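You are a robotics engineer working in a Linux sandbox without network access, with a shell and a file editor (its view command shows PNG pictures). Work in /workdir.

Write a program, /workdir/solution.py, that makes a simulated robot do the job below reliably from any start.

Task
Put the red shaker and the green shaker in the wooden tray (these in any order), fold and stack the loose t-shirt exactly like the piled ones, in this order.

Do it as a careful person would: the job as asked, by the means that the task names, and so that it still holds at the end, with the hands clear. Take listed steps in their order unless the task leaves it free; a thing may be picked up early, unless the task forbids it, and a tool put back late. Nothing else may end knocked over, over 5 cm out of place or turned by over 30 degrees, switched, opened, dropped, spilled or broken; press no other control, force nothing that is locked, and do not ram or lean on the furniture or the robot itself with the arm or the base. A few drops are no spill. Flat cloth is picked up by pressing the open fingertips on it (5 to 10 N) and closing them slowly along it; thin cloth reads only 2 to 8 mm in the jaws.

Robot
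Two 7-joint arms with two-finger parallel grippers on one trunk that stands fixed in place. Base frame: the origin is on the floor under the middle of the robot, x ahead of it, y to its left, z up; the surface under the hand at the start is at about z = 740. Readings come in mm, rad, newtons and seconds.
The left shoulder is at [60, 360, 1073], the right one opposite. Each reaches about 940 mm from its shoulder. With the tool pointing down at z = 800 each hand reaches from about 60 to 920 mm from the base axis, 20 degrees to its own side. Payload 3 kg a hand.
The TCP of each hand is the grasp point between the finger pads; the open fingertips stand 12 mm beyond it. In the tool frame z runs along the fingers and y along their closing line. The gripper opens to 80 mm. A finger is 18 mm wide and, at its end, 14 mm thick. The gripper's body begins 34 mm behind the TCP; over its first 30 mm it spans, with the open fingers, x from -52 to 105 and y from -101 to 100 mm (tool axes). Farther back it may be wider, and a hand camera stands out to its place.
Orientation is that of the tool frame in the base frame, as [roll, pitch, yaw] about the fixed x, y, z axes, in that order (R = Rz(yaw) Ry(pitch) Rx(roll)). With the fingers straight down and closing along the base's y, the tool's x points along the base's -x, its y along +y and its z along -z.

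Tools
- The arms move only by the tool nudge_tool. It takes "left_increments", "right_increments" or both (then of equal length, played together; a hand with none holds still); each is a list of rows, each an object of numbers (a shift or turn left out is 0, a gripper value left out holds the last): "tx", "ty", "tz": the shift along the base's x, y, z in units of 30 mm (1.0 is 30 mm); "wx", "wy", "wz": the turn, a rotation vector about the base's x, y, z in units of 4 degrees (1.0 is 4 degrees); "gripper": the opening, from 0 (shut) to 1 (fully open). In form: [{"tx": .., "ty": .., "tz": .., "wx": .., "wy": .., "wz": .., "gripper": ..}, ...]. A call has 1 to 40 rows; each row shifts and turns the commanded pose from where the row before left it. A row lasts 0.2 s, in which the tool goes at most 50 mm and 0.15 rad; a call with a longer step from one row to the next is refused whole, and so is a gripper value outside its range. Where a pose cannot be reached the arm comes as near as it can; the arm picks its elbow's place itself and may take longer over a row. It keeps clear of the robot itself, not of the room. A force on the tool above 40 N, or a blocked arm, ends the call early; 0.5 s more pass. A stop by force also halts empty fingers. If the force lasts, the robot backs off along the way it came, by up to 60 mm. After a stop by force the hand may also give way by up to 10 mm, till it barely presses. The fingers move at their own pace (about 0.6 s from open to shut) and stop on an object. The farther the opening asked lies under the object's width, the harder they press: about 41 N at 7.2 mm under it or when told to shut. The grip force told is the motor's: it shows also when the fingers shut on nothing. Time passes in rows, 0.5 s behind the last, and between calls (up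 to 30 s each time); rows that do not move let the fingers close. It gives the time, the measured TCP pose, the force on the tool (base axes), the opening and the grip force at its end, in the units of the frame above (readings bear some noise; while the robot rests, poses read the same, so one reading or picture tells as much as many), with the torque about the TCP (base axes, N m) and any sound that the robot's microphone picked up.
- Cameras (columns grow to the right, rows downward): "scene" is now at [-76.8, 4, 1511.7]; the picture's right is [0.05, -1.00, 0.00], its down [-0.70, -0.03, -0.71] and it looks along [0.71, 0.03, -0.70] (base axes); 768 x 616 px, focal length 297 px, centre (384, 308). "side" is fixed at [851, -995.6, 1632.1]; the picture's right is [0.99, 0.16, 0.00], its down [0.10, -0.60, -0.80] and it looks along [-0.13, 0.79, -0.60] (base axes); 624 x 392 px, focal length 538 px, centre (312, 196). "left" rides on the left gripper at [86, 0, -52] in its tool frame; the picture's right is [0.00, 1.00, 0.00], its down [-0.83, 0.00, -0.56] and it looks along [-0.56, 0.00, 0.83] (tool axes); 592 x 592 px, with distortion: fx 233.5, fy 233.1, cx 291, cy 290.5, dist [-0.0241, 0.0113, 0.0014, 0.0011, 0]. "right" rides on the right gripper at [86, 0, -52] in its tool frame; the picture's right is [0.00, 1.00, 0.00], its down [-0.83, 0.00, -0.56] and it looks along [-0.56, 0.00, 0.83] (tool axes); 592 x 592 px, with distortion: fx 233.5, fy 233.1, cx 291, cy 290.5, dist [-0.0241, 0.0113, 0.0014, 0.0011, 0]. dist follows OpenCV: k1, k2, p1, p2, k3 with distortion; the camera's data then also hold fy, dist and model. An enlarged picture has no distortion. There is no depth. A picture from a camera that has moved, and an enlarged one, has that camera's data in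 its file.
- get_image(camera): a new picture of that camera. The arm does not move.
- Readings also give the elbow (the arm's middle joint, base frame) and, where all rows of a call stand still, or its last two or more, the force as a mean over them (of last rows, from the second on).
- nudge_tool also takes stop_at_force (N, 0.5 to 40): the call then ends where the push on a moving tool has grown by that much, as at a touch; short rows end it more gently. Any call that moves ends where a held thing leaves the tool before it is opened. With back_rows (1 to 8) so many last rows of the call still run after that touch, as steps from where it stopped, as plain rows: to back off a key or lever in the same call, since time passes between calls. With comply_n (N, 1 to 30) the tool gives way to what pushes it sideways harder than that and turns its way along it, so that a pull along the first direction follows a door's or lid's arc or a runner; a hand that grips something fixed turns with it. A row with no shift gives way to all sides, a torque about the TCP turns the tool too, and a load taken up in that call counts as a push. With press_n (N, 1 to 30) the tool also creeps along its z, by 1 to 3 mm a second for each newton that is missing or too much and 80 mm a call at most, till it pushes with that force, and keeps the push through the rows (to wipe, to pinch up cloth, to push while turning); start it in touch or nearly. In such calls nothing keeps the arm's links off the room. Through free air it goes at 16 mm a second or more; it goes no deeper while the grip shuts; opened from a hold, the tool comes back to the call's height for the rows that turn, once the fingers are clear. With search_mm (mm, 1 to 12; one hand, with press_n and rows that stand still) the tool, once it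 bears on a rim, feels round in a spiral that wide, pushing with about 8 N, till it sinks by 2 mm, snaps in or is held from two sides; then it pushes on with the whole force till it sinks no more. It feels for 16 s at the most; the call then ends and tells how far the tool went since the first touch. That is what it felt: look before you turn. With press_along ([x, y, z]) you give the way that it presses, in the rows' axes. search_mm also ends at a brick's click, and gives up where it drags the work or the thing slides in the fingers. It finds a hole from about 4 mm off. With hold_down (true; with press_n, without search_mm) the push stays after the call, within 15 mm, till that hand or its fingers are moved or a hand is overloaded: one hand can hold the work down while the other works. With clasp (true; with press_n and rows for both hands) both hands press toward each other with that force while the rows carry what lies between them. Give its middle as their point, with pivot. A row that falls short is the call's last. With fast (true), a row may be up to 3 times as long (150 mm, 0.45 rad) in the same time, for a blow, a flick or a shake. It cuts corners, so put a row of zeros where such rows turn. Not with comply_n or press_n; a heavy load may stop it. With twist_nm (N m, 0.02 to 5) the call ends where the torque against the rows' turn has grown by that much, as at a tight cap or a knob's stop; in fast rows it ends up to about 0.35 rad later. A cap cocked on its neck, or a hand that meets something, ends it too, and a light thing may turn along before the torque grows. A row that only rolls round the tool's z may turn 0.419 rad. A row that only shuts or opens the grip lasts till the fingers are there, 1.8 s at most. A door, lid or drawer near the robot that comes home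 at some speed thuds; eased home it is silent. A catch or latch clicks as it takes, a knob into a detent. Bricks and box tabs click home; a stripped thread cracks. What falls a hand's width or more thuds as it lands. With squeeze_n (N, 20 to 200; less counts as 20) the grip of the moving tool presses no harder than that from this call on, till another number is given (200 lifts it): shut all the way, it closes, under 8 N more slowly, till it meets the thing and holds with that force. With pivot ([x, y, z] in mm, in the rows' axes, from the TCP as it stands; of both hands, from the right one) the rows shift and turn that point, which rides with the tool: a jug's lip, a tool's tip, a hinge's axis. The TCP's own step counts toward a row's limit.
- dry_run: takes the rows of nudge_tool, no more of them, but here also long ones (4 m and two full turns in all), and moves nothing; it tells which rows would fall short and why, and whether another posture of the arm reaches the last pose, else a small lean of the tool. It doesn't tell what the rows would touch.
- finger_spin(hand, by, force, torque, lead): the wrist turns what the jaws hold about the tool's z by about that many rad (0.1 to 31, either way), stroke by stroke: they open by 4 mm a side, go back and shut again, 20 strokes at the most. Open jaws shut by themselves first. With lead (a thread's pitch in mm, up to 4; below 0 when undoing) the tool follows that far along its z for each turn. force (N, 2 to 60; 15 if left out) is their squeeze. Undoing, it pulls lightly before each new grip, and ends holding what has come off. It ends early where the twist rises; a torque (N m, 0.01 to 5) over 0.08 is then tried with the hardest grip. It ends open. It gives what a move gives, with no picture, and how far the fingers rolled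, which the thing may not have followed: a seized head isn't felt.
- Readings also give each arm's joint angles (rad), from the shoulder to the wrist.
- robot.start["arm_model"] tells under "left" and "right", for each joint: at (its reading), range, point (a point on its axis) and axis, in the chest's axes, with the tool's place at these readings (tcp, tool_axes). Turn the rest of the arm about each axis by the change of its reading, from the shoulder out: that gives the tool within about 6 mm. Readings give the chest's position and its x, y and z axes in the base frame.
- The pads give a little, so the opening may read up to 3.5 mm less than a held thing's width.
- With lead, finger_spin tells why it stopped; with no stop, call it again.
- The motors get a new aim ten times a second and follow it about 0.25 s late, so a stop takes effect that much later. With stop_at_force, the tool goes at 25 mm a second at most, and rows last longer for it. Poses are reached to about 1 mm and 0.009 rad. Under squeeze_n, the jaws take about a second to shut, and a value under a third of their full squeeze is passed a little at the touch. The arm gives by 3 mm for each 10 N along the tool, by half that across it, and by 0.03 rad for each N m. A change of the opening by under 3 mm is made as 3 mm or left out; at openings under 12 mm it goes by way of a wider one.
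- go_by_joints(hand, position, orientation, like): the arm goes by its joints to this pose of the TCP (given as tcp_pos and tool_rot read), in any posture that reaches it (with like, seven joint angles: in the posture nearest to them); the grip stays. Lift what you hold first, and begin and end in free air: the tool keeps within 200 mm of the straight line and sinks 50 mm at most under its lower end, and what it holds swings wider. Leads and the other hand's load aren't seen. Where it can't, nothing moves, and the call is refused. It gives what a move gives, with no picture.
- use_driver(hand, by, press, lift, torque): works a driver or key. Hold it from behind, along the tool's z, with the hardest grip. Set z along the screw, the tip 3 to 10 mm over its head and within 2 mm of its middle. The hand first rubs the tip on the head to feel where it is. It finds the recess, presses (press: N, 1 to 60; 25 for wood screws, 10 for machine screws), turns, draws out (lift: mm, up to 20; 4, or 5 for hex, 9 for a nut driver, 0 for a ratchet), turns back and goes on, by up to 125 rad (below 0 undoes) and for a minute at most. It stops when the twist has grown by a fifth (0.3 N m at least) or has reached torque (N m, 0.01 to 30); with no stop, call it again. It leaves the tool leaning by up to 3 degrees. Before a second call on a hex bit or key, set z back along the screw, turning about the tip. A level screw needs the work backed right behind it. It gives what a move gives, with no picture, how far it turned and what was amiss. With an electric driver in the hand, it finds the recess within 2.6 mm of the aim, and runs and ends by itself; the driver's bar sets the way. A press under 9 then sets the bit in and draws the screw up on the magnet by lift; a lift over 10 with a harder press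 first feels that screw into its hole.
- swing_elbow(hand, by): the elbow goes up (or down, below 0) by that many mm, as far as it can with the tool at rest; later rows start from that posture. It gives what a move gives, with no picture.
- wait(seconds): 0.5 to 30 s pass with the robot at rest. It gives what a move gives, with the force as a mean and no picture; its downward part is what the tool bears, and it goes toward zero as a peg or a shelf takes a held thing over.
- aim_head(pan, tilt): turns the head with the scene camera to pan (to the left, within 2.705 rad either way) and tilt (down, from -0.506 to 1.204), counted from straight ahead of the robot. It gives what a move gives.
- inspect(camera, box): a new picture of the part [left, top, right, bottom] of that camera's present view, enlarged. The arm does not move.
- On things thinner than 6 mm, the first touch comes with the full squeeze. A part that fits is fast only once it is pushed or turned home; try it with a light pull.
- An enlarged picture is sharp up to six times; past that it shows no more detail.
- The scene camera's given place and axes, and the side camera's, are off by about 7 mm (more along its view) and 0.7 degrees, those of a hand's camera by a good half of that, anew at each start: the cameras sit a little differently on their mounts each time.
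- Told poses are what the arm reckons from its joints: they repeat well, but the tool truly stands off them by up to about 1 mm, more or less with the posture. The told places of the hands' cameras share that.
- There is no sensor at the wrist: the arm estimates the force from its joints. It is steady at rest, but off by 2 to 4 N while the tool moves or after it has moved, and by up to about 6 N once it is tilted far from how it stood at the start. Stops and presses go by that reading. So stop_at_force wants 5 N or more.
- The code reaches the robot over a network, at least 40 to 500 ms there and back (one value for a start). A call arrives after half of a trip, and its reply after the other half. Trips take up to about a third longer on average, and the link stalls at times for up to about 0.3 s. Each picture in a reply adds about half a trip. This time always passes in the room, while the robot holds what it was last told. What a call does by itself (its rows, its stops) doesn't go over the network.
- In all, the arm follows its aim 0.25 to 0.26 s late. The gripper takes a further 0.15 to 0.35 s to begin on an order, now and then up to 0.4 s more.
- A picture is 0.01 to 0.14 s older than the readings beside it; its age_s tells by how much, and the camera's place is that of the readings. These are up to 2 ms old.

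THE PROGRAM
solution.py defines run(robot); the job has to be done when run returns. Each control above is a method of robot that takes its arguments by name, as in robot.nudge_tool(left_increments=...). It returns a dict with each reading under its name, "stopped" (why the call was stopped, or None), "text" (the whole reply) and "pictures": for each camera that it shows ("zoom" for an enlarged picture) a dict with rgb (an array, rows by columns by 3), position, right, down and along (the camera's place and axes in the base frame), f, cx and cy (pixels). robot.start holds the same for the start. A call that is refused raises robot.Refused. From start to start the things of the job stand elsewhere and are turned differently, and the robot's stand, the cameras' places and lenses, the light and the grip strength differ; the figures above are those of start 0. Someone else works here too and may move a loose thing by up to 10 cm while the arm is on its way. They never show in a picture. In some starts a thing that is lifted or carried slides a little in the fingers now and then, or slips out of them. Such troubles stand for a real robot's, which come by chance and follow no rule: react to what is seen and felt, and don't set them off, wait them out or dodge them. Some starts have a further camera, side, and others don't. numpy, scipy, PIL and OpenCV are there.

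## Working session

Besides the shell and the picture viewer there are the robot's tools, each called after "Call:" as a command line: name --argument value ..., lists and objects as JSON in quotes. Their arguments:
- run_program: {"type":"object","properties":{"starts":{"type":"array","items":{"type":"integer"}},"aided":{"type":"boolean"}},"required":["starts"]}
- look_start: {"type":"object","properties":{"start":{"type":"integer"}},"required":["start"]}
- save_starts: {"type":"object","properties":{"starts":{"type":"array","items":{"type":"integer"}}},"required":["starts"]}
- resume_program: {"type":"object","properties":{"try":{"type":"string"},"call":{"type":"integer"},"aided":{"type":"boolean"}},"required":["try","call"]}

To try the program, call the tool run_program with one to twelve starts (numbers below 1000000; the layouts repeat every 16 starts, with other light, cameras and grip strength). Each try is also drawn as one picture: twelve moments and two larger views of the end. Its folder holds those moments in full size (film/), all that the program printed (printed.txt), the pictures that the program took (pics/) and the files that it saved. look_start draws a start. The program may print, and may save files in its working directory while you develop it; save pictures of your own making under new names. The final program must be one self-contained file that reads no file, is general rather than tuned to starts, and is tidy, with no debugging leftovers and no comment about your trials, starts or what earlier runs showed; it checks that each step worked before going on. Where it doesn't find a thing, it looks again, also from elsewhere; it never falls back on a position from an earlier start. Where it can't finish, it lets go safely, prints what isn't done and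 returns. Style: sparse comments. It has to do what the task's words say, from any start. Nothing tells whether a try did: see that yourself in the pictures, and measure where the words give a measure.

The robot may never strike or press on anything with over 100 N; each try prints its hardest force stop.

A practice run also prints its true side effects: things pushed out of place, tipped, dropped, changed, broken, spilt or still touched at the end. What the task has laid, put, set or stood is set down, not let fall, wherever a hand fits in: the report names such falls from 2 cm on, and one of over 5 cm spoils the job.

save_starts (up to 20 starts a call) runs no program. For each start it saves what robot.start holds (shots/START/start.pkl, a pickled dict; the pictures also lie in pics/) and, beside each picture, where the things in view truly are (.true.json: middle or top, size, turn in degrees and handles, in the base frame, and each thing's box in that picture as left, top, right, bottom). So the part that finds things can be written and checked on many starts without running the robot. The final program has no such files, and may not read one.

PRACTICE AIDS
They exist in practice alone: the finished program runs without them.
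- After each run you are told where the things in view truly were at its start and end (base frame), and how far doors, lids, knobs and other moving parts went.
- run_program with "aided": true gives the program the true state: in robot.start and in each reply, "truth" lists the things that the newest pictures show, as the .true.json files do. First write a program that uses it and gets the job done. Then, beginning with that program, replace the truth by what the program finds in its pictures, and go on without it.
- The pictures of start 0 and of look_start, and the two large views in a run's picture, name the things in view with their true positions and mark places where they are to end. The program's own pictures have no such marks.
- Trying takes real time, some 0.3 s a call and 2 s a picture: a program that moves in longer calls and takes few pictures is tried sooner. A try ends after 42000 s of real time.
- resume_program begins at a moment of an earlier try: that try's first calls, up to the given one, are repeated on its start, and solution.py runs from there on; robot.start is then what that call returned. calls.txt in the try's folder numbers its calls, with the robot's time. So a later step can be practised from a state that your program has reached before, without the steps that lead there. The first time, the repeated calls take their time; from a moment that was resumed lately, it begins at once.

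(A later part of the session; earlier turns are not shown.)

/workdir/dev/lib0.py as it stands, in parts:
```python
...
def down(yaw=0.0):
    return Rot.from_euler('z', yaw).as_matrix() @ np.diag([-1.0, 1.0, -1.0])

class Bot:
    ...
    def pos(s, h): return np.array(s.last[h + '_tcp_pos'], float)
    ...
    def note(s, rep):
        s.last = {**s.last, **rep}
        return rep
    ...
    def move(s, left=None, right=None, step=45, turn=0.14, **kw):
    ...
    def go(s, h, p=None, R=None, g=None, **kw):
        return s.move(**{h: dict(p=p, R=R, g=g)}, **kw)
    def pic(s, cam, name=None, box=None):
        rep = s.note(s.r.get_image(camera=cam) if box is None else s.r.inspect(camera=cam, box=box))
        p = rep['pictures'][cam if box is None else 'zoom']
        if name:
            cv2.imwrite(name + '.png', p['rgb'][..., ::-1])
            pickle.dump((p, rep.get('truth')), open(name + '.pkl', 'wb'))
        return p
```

Call:
run_program --starts '[0]' --aided true

```text
start 0: the program ran to its end; ended at 9 s after 11 calls; force stops 0; side effects: none; picture: runs/002_start0/film.png
truly, at the start (base frame, mm): red shaker middle [539.0, -12.0, 760.0], turned 141.0 degrees; shaker tray top [905.0, -132.0, 745.0], turned -62.0 degrees; green shaker middle [770.0, -20.0, 760.0], turned 61.0 degrees; yellow t-shirt middle [730.0, 176.0, 766.0], its own corners (two of the hem, then the upper outer ends) [[747.0, 167.0, 741.0], [721.0, 229.0, 741.0], [704.0, 268.0, 745.0], [786.0, 95.0, 741.0]], the middle of its top edge [745.0, 290.0, 741.0], 24% lying open; folded yellow t-shirt middle [599.0, -230.0, 771.0], turned -94.0 degrees; folded yellow t-shirt middle [609.0, -231.0, 750.0], turned -97.0 degrees; pickup ring middle [625.0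, -435.0, 744.0], turned -90.0 degrees; tension nut middle [599.0, 599.0, 818.0], turned -90.0 degrees
truly, at the end (base frame, mm): red shaker middle [539.0, -12.0, 760.0], turned 141.0 degrees; shaker tray top [905.0, -132.0, 745.0], turned -62.0 degrees; green shaker middle [770.0, -20.0, 760.0], turned 61.0 degrees; yellow t-shirt middle [730.0, 176.0, 766.0], its own corners (two of the hem, then the upper outer ends) [[747.0, 167.0, 741.0], [721.0, 229.0, 741.0], [704.0, 268.0, 745.0], [786.0, 95.0, 741.0]], the middle of its top edge [745.0, 290.0, 741.0], 24% lying open; tension nut middle [599.0, 599.0, 818.0], turned -90.0 degrees; drum hoop middle [660.0, 685.0, 806.0], turned -90.0 degrees; mesh head middle [649.0, 685.0, 800.0], turned -90.0 degrees; pickup ring middle [625.0, -520.0, 744.0], turned -90.0 degrees; pickup ring middle [625.0, -435.0, 744.0], turned -90.0 degrees
yaw': -90.0, 'tilt': 0, 'foot_top_z': [800.0, 835.0]}]
dict_keys(['stopped', 'text', 't', 'left_tcp_pos', 'left_tool_rot', 'left_wrist_force', 'left_wrist_torque', 'left_opening', 'left_finger_force', 'left_joint angles', 'left_elbow', 'right_tcp_pos', 'right_tool_rot', 'right_wrist_force', 'right_wrist_torque', 'right_opening', 'right_finger_force', 'right_joint angles', 'right_elbow', "left joints allow a turn about the tool's z of", "right joints allow a turn about the tool's z of", 'chest position', 'chest axes', 'head pan, tilt', 'truth', 'pictures']) t: 1.4
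left_tcp_pos: [640.1, 175.9, 1000.9]
left_tool_rot: [3.142, -0.002, -3.14]
left_wrist_force: [0.3, -0.3, 2.3]
left_wrist_torque: [0.16, 0.08, -0.06]
left_opening: 79.9
left_finger_force: 0.1
left_joint angles: [0.173, 0.257, 0.143, 1.922, -0.044, 0.969, 0.337]
left_elbow: [215.1, 321.0, 1357.9]
right_tcp_pos: [559.2, -230.5, 1000.4]
right_tool_rot: [-3.14, 0.0, -3.14]
right_wrist_force: [-1.0, -0.1, 1.7]
right_wrist_torque: [0.06, -0.22, 0.02]
right_opening: 79.9
right_finger_force: 0.1
right_joint angles: [0.136, -0.007, 0.119, 2.271, 0.0, 0.876, 0.253]
right_elbow: [137.8, -340.0, 1390.0]
left joints allow a turn about the tool's z of: [4.538, -1.745]
right joints allow a turn about the tool's z of: [1.745, -3.84]
chest position: [-0.5, -0.0, 1073.0]
chest axes: [[1.0, 0.0, 0.0005], [0.0, 1.0, 0.0], [-0.0005, 0.0, 1.0]]
head pan, tilt: [0.045, 0.782] [] 2.9832956790924072
t: 3.5
left_tcp_pos: [733.9, 176.5, 961.2]
left_tool_rot: [3.138, -0.471, -3.14]
left_wrist_force: [2.0, -1.6, 1.8]
left_wrist_torque: [0.24, 0.19, -0.12]
left_opening: 79.9
left_finger_force: 0.0
left_joint angles: [0.199, 1.168, 0.117, 0.457, 0.012, 1.976, 0.272]
left_elbow: [374.9, 286.9, 1121.8]
left hand out of reach, approached as far as the arm can: row 4 (row 4: the arm is stretched; short by 7.0 mm and 0.035 rad)
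right_tcp_pos: [640.7, -229.8, 939.4]
right_tool_rot: [-3.14, -0.494, -3.14]
right_wrist_force: [1.4, 1.2, 0.9]
right_wrist_torque: [-0.16, -0.21, 0.17]
right_opening: 79.9
right_finger_force: 0.0
right_joint angles: [0.112, 0.585, 0.099, 1.536, 0.042, 1.51, 0.194]
right_elbow: [300.2, -325.0, 1291.2]
left joints allow a turn about the tool's z of: [4.014, -1.745]
right joints allow a turn about the tool's z of: [2.094, -4.363]
chest position: [0.0, -0.1, 1073.1]
chest axes: [[1.0, 0.0, 0.0], [0.0, 1.0, 0.0], [0.0, 0.0, 1.0]]
head pan, tilt: [0.045, 0.782] 6.63815975189209
9.773287057876587
21.469252824783325
```

```bash
cd /workdir; ls -R runs/002_start0 | head -60; cat runs/002_start0/calls.txt
```

```text
runs/002_start0:
calls.txt
d1z.pkl
d1z.png
film
film.png
l1.pkl
l1.png
l1z.pkl
l1z.png
pics
printed.txt
r1.pkl
r1.png
r1z.pkl
r1z.png
s1.pkl
s1.png
s1z.pkl
s1z.png
s2z.pkl
s2z.png
solution.py

runs/002_start0/film:
00_0s.png
01_0s.png
02_8s.png
03_8s.png
04_8s.png
05_8s.png
06_8s.png
07_8s.png
08_8s.png
09_8s.png
10_9s.png
11_9s.png

runs/002_start0/pics:
000_left.json
000_left.png
000_right.json
000_right.png
000_scene.json
000_scene.png
000_side.json
000_side.png
003_left.json
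003_left.png
004_right.json
004_right.png
005_zoom.json
005_zoom.png
006_zoom.json
006_zoom.png
009_scene.json
009_scene.png
010_zoom.json
010_zoom.png
011_zoom.json
1 1.4 s nudge_tool
2 3.5 s nudge_tool
3 3.6 s get_image
4 3.8 s get_image
5 4.0 s inspect
6 4.2 s inspect
7 8.0 s nudge_tool
8 8.1 s get_image
9 8.3 s inspect
10 8.6 s inspect
11 8.8 s inspect
```

```bash
cd /workdir; cat > dev/mont.py <<'EOF'
import sys, cv2, numpy as np
out, cols, h = sys.argv[1], int(sys.argv[2]), int(sys.argv[3])
ims=[]
for f in sys.argv[4:]:
    im=cv2.imread(f)
    if im is None: continue
    im=cv2.resize(im,(round(im.shape[1]*h/im.shape[0]),h),interpolation=cv2.INTER_AREA)
    cv2.putText(im,'/'.join(f.split('/')[-2:])[-34:],(3,14),0,0.45,(0,0,255),1)
    ims.append(im)
rows=[np.hstack(ims[i:i+cols]) for i in range(0,len(ims),cols)]
W=max(r.shape[1] for r in rows)
cv2.imwrite(out,np.vstack([np.pad(r,((0,0),(0,W-r.shape[1]),(0,0))) for r in rows]))
EOF
cd runs/002_start0; python3 ../../dev/mont.py ../../tmp/m.png 2 640 l1z.png r1z.png s2z.png d1z.png; python3 -c "
import cv2
for n in ['l1z','s1z','s2z']: print(cv2.imread(n+'.png').shape)"; cat pics/010_zoom.json
```

```text
(592, 592, 3)
(616, 768, 3)
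(616, 768, 3)
{"position": [-76.9, 4.0, 1511.7], "right": [0.0458, -0.9989, 0.0], "down": [-0.7034, -0.0323, -0.71], "along": [0.7093, 0.0326, -0.7042], "f": 949.7, "cx": 332.8, "cy": 269.6, "age_s": 0.047}
```

View /workdir/tmp/m.png

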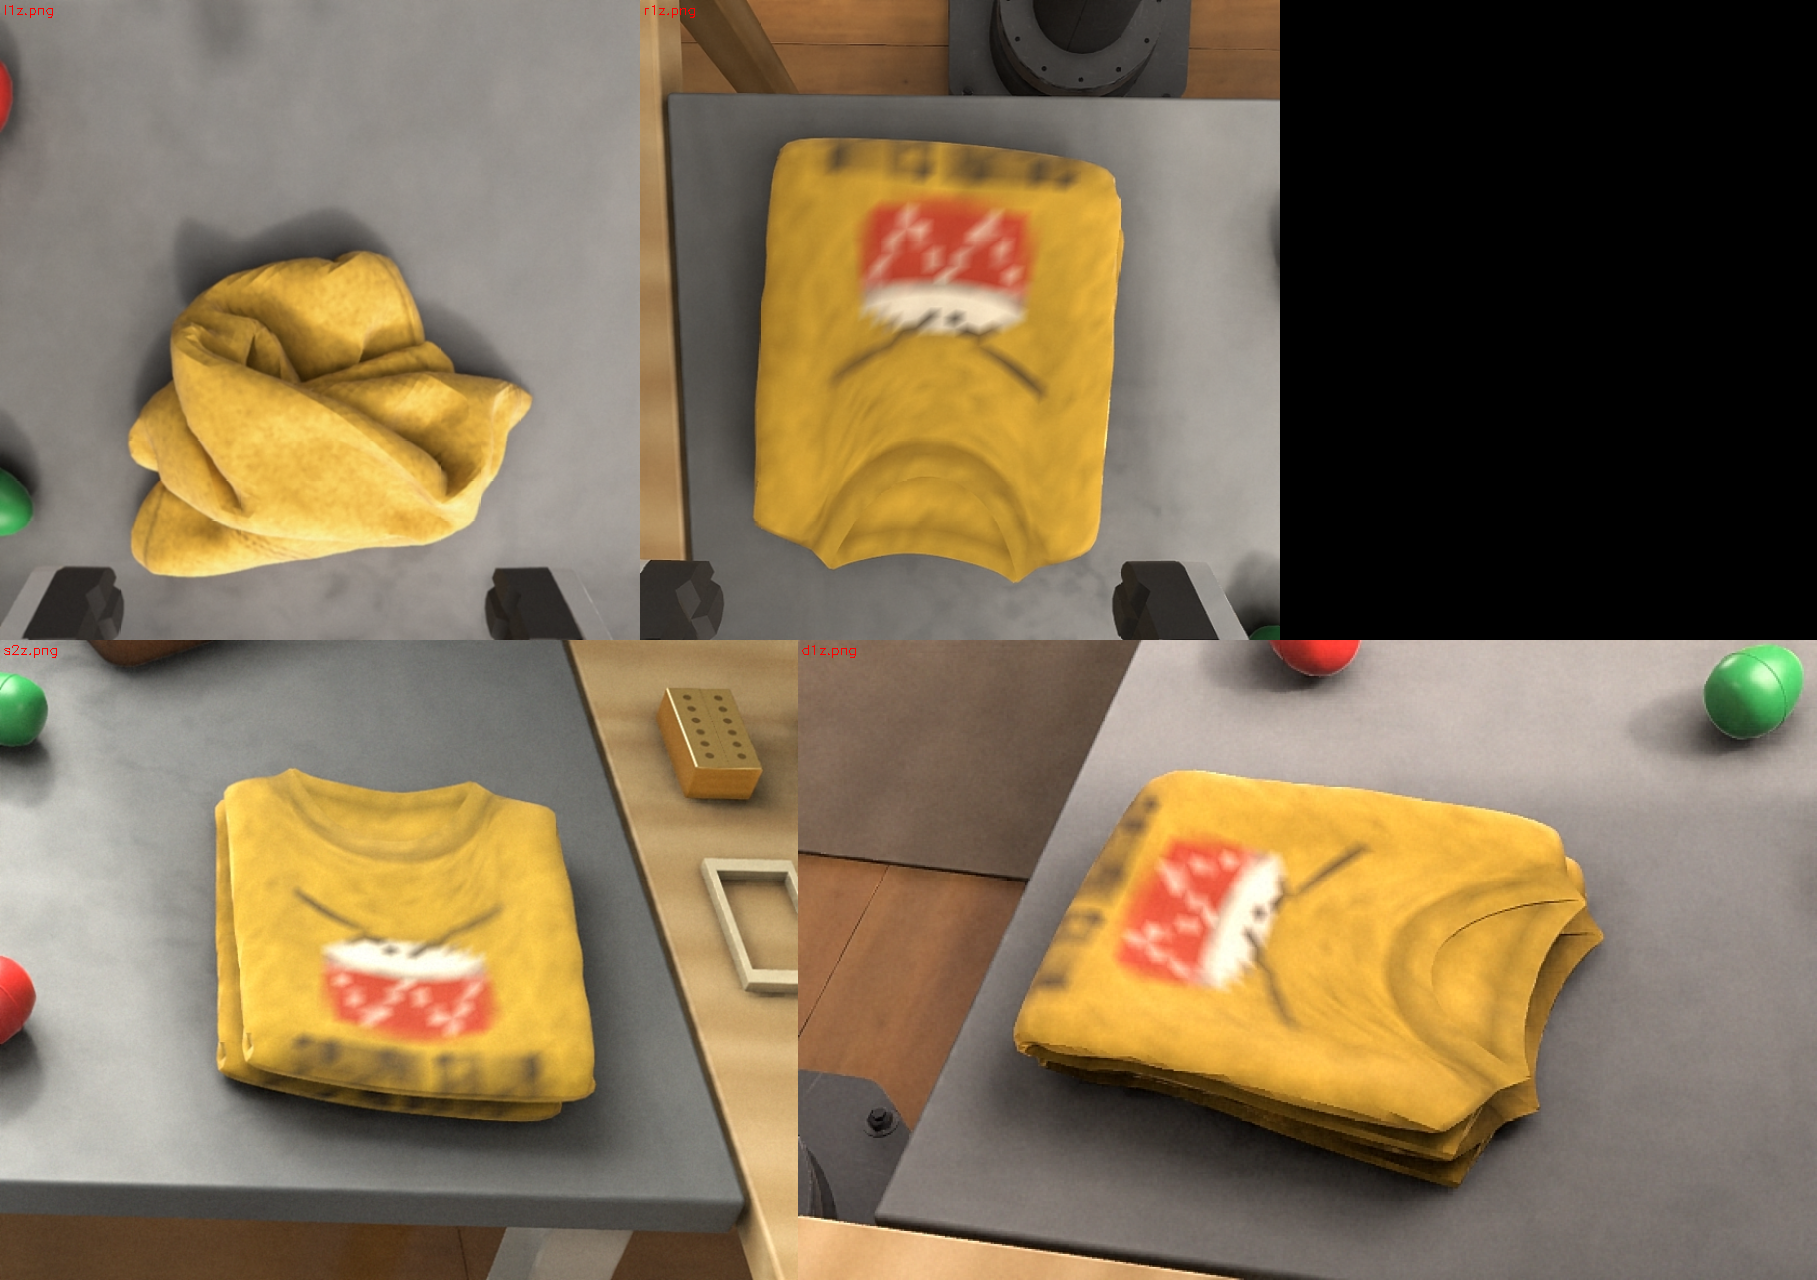

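```bash
cd /workdir; cat > dev/e2.py <<'EOF'
def shirt(rep):
    for t in rep.get('truth') or []:
        if t['name']=='yellow t-shirt': return {k:v for k,v in t.items() if k!='box'}
def st(b,h): return h,b.pos(h).round(1),b.last[h+'_wrist_force'],b.last[h+'_opening'],b.last[h+'_finger_force'],b.last['t']
def run(robot):
    b = Bot(robot)
    t=time.time()
    b.move(left=dict(p=[760,255,830],R=down(math.pi/2*0)), right=dict(p=[400,-450,1100]))
    b.go('left',[760,255,745],stop_at_force=6); print(st(b,'left'),time.time()-t)
    rep=b.note(robot.nudge_tool(left_increments=[{'gripper':float(g)} for g in np.linspace(0.9,0,10)]+[{}]*3,press_n=7)); print(rep['text'],time.time()-t)
    b.pic('left','l1')
    b.go('left',[740,230,900],step=25); print(st(b,'left'),time.time()-t)
    b.pic('scene','s1',[250,150,520,400]); print(shirt(b.last))
    b.go('left',[700,200,1150],step=25); print(st(b,'left'),time.time()-t)
    b.pic('scene','s2',[220,120,520,400]); print(shirt(b.last))
    b.go('left',[650,150,1350],step=25); print(st(b,'left'),time.time()-t)
    b.pic('scene','s3',[180,40,540,400]); print(shirt(b.last))
    b.pic('side','d3'); b.pic('left','l3')
    print(time.time()-t)
EOF
cat dev/lib0.py dev/e2.py > solution.py
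```

```text
(no output)
```

Call:
run_program --starts '[0]' --aided true

```text
start 0: the program ran to its end; ended at 26 s after 12 calls; force stops 0; side effects: club tee is still touched; picture: runs/003_start0/film.png
truly, at the start (base frame, mm): red shaker middle [539.0, -12.0, 760.0], turned 141.0 degrees; shaker tray top [905.0, -132.0, 745.0], turned -62.0 degrees; green shaker middle [770.0, -20.0, 760.0], turned 61.0 degrees; yellow t-shirt middle [730.0, 176.0, 766.0], its own corners (two of the hem, then the upper outer ends) [[747.0, 167.0, 741.0], [721.0, 229.0, 741.0], [704.0, 268.0, 745.0], [786.0, 95.0, 741.0]], the middle of its top edge [745.0, 290.0, 741.0], 24% lying open; folded yellow t-shirt middle [599.0, -230.0, 771.0], turned -94.0 degrees; folded yellow t-shirt middle [609.0, -231.0, 750.0], turned -97.0 degrees; pickup ring middle [625.0, -435.0, 744.0], turned -90.0 degrees; tension nut middle [599.0, 599.0, 818.0], turned -90.0 degrees
truly, at the end (base frame, mm): red shaker middle [539.0, -12.0, 760.0], turned 141.0 degrees; shaker tray top [905.0, -132.0, 745.0], turned -62.0 degrees; green shaker middle [770.0, -20.0, 760.0], turned 61.0 degrees; yellow t-shirt middle [631.0, 143.0, 1213.0], its own corners (two of the hem, then the upper outer ends) [[650.0, 109.0, 1020.0], [640.0, 152.0, 1029.0], [618.0, 193.0, 1171.0], [678.0, 162.0, 1167.0]], the middle of its top edge [637.0, 162.0, 1314.0], 11% lying open; pickup ring middle [625.0, -435.0, 744.0], turned -90.0 degrees; pickup ring middle [625.0, -520.0, 744.0], turned -90.0 degrees; folded yellow t-shirt middle [599.0, -230.0, 771.0], turned -94.0 degrees
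stopped stopped in row 2 (left hand): the force on the tool changed by as much as was asked; the commanded pose now lies on the row's line, as far along as the tool got
('left', array([761.3, 254.8, 764.8]), [1.2, 1.4, 4.4], 79.9, 0.0, 6.8) 59.303544759750366
t: 16.2
left_tcp_pos: [761.5, 254.3, 760.8]
left_tool_rot: [-3.136, 0.0, -3.141]
left_wrist_force: [0.7, 0.5, 7.0]
left_mean force: [0.68, 0.46, 6.61]
left_wrist_torque: [-0.21, 0.08, -0.01]
left_opening: 8.1
left_finger_force: 9.7
left_joint angles: [0.105, 0.929, 0.054, 1.477, -0.056, 0.738, 0.178]
left_elbow: [359.9, 324.1, 1196.1]
right_tcp_pos: [400.1, -449.0, 1100.2]
right_tool_rot: [-3.14, 0.0, 3.142]
right_wrist_force: [0.5, 0.1, 1.0]
right_mean force: [0.43, 0.18, 0.97]
right_wrist_torque: [0.09, 0.05, 0.01]
right_opening: 79.9
right_finger_force: 0.2
right_joint angles: [-0.049, -0.653, -0.18, 2.597, -0.119, 1.192, -0.148]
right_elbow: [-68.2, -369.0, 1373.0]
left joints allow a turn about the tool's z of: [4.189, -2.269]
chest position: [-0.4, -0.2, 1073.0]
chest axes: [[1.0, 0.0, 0.0002], [0.0, 1.0, 0.0001], [-0.0002, -0.0001, 1.0]]
head pan, tilt: [0.045, 0.782] 288.05195331573486
('left', array([737.9, 230.2, 896.3]), [0.2, 1.3, -1.3], 7.8, 8.6, 18.2) 328.43809032440186
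{'name': 'yellow t-shirt', 'centre': [719.0, 197.0, 801.0], 'corners': [[614.0, 225.0, 745.0], [746.0, 98.0, 754.0], [830.0, 167.0, 744.0], [699.0, 291.0, 872.0]], 'top_z': 925.0, 'own_corners': [[759.0, 186.0, 741.0], [707.0, 245.0, 741.0], [688.0, 284.0, 748.0], [785.0, 162.0, 742.0]], 'lies_open': 0.18, 'neck': [725.0, 240.0, 867.0]}
('left', array([ 701.1,  200.6, 1149.7]), [1.4, -0.5, -0.5], 7.8, 9.3, 22.1) 409.36349534988403
{'name': 'yellow t-shirt', 'centre': [682.0, 192.0, 1019.0], 'corners': [[584.0, 156.0, 867.0], [728.0, 123.0, 940.0], [757.0, 205.0, 973.0], [655.0, 259.0, 1113.0]], 'top_z': 1178.0, 'own_corners': [[700.0, 156.0, 826.0], [690.0, 200.0, 835.0], [670.0, 243.0, 977.0], [729.0, 210.0, 972.0]], 'lies_open': 0.1, 'neck': [688.0, 210.0, 1120.0]}
('left', array([ 650.5,  152.3, 1343.8]), [-0.5, 1.7, 1.0], 7.8, 8.8, 24.9) 457.14590644836426
{'name': 'yellow t-shirt', 'centre': [632.0, 144.0, 1214.0], 'corners': [[539.0, 105.0, 1060.0], [679.0, 78.0, 1134.0], [707.0, 158.0, 1169.0], [604.0, 211.0, 1308.0]], 'top_z': 1373.0, 'own_corners': [[651.0, 113.0, 1020.0], [641.0, 156.0, 1030.0], [619.0, 195.0, 1172.0], [679.0, 163.0, 1167.0]], 'lies_open': 0.1, 'neck': [637.0, 162.0, 1314.0]}
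471.32927203178406
```

```bash
cd /workdir/runs/003_start0; cat calls.txt; python3 ../../dev/mont.py ../../tmp/m.png 3 500 l1.png s1.png s2.png s3.png d3.png l3.png
```

```text
1 3.0 s nudge_tool
2 6.8 s nudge_tool
3 16.2 s nudge_tool
4 16.3 s get_image
5 18.2 s nudge_tool
6 18.4 s inspect
7 22.1 s nudge_tool
8 22.2 s inspect
9 24.9 s nudge_tool
10 25.0 s inspect
11 25.2 s get_image
12 25.4 s get_image
```

View /workdir/tmp/m.png

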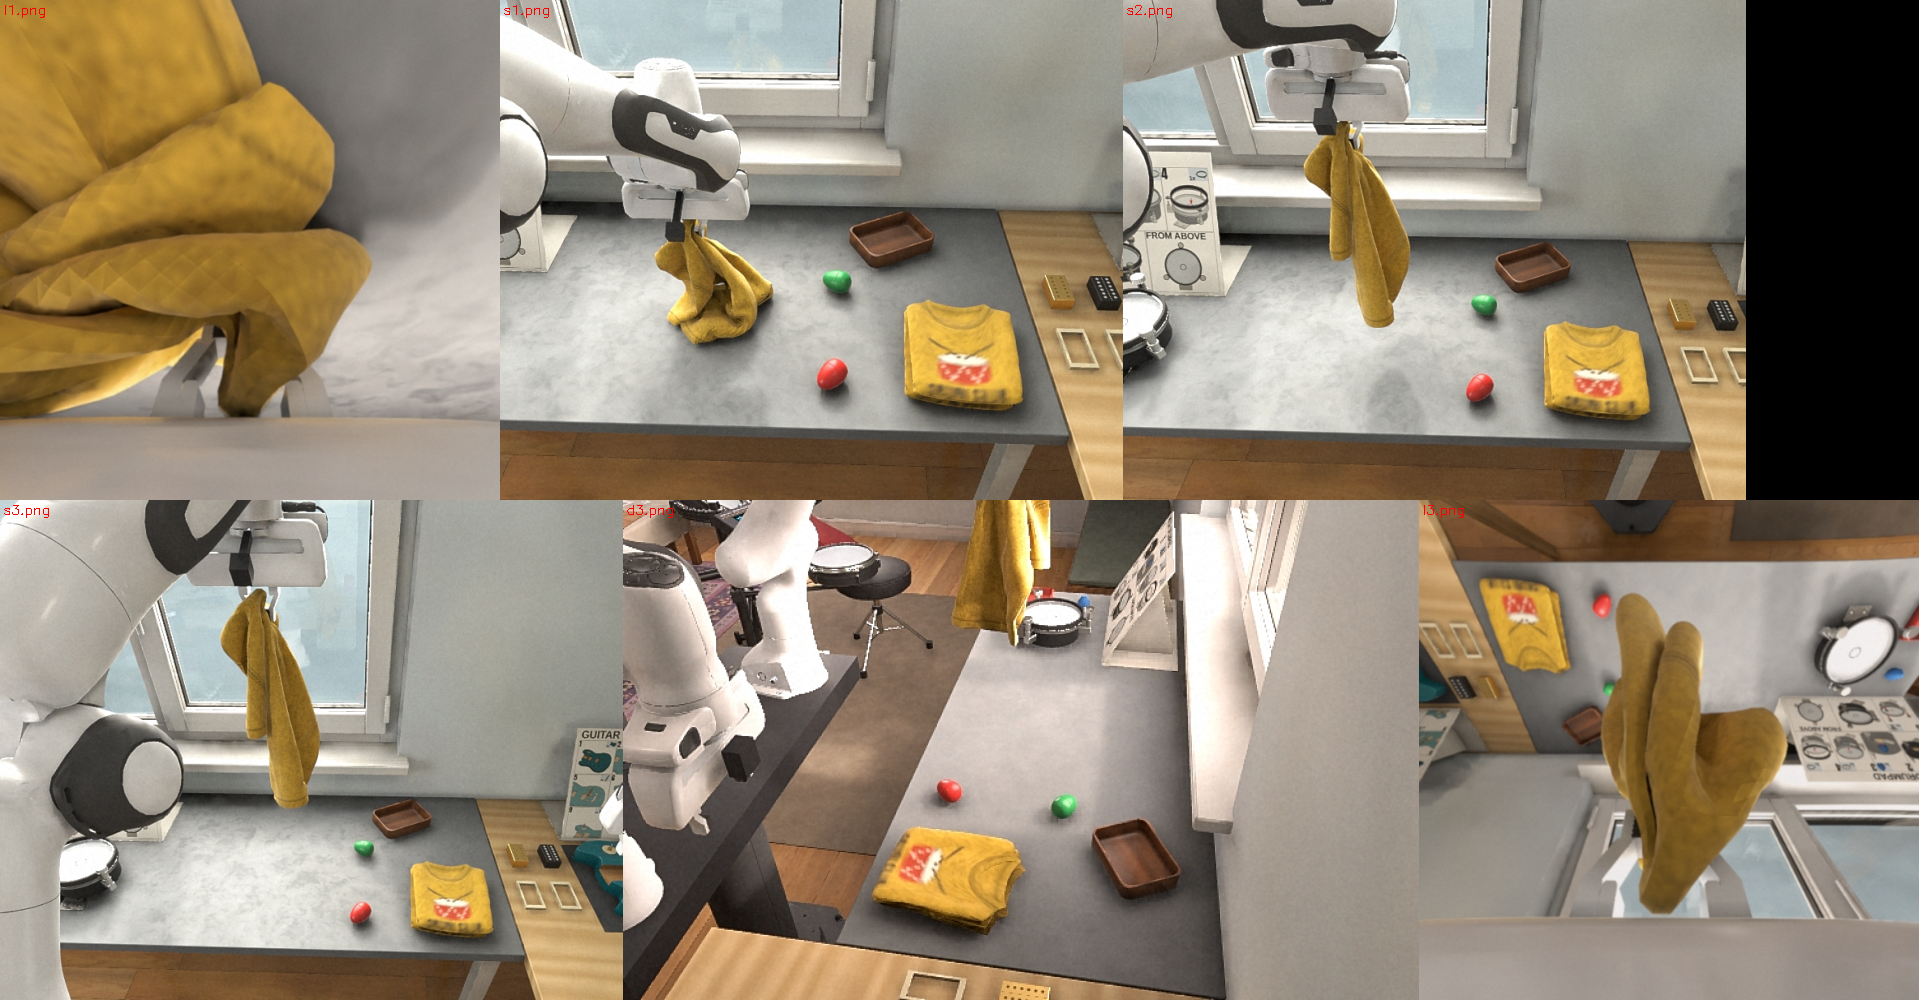

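```bash
cd /workdir; cat > dev/o1.py <<'EOF'
import pickle, numpy as np, cv2
def project(p,P):
    d=P-p['position']; z=d@p['along']; x=(d@p['right'])/z; y=(d@p['down'])/z
    if 'dist' in p:
        k1,k2,p1,p2,k3=p['dist']; r=x*x+y*y; k=1+r*(k1+r*(k2+r*k3))
        x,y=x*k+2*p1*x*y+p2*(r+2*x*x), y*k+p1*(r+2*y*y)+2*p2*x*y
    return np.stack([p['cx']+p['f']*x,p['cy']+p.get('fy',p['f'])*y],-1)
def ortho(p,z=740,x0=300,x1=1100,y0=-500,y1=900,s=1.25):
    X,Y=np.meshgrid(np.arange(x1,x0,-s),np.arange(y1,y0,-s),indexing='ij')
    uv=project(p,np.stack([X,Y,np.full_like(X,z)],-1)).astype(np.float32)
    im=cv2.remap(p['rgb'][...,::-1].copy(),uv[...,0],uv[...,1],cv2.INTER_LINEAR)
    for x in range(x0,x1,100): cv2.line(im,(0,int((x1-x)/s)),(12,int((x1-x)/s)),(0,0,255)); cv2.putText(im,str(x),(14,int((x1-x)/s)+4),0,.4,(0,0,255))
    for y in range(y0,y1,100): cv2.line(im,(int((y1-y)/s),0),(int((y1-y)/s),12),(0,0,255)); cv2.putText(im,str(y),(int((y1-y)/s)-10,24),0,.4,(0,0,255))
    return im
if __name__=='__main__':
    p,_=pickle.load(open('runs/002_start0/s1.pkl','rb'))
    a=ortho(p); b=p['rgb'][...,::-1]
    cv2.imwrite('tmp/m.png',np.hstack([a[:616],b]))
EOF
python3 dev/o1.py
```

```text
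(no output)
```

View /workdir/tmp/m.png

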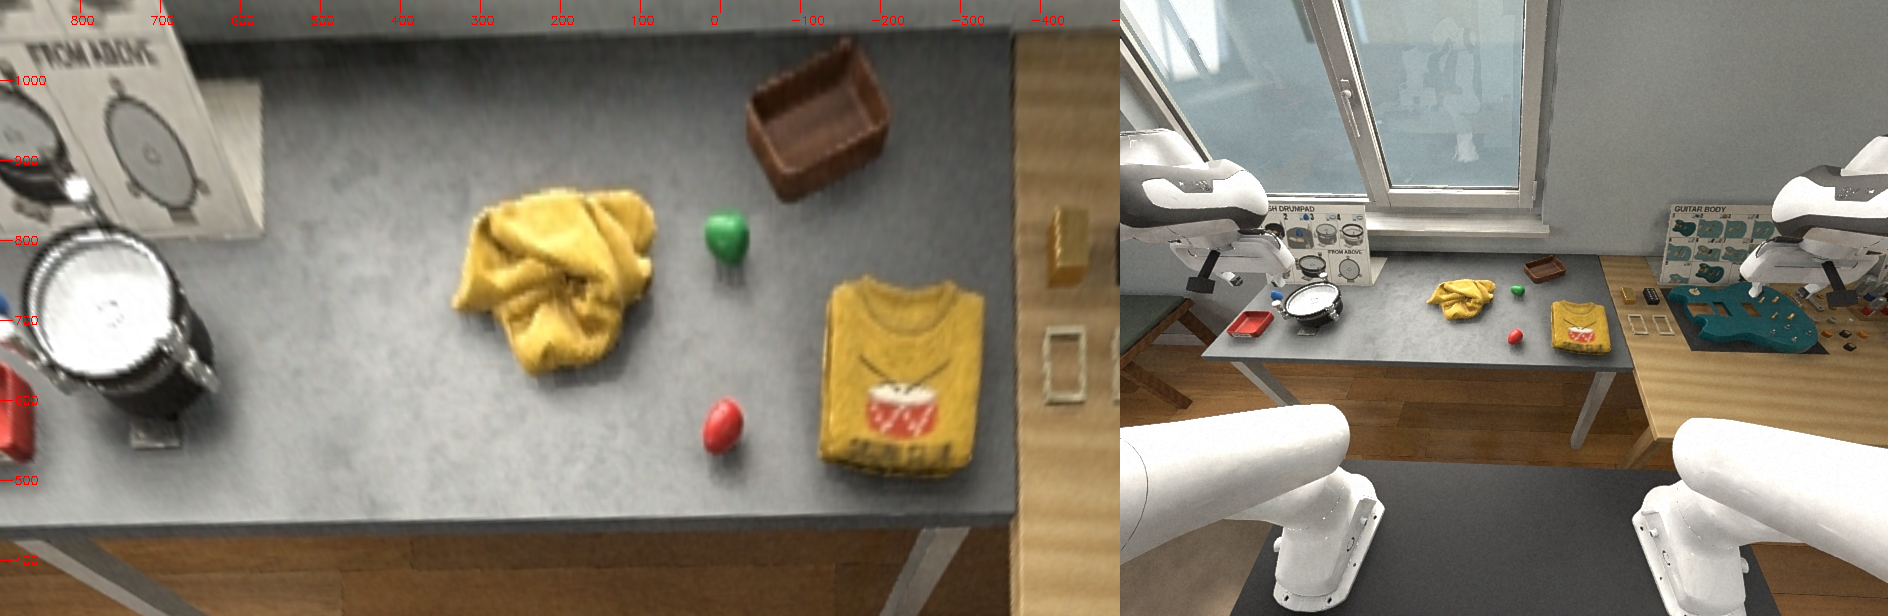

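```bash
cd /workdir; cat > dev/e3.py <<'EOF'
def project(p,P):
    d=P-p['position']; z=d@p['along']; x=(d@p['right'])/z; y=(d@p['down'])/z
    return np.stack([p['cx']+p['f']*x,p['cy']+p.get('fy',p['f'])*y],-1)
def run(robot):
    b = Bot(robot)
    print('T0',time.time())
    T={t['name']:t for t in robot.start['truth'][::-1]}
    b.move(left=dict(p=[330,600,1120],R=down()), right=dict(p=[330,-600,1120],R=down()))
    sh=np.array(T['yellow t-shirt']['centre'])
    b.note(robot.aim_head(pan=math.atan2(sh[1]-100,750),tilt=0.8))
    p=b.pic('scene','s1')
    c=np.array([sh[0],sh[1]-100,740.])
    uv=project(p,np.array([[c[0]+dx,c[1]+dy,740] for dx in(-330,380) for dy in (-480,480)]))
    box=[max(0,int(uv[:,0].min())),int(uv[:,1].min()),min(767,int(uv[:,0].max())),int(uv[:,1].max())]
    b.pic('scene','s2',box)
    T={t['name']:t for t in b.last['truth'][::-1]}
    tr=np.array(T['shaker tray']['top'])
    b.go('right',[min(tr[0]-70,820),tr[1],930]); b.pic('right','r1')
    g=np.array(T['green shaker']['centre'])
    b.go('right',[g[0]-40,g[1],930]); b.pic('right','r2')
    print('T1',time.time(),b.last['t'])
EOF
cat dev/lib0.py dev/e3.py > solution.py
```

```text
(no output)
```

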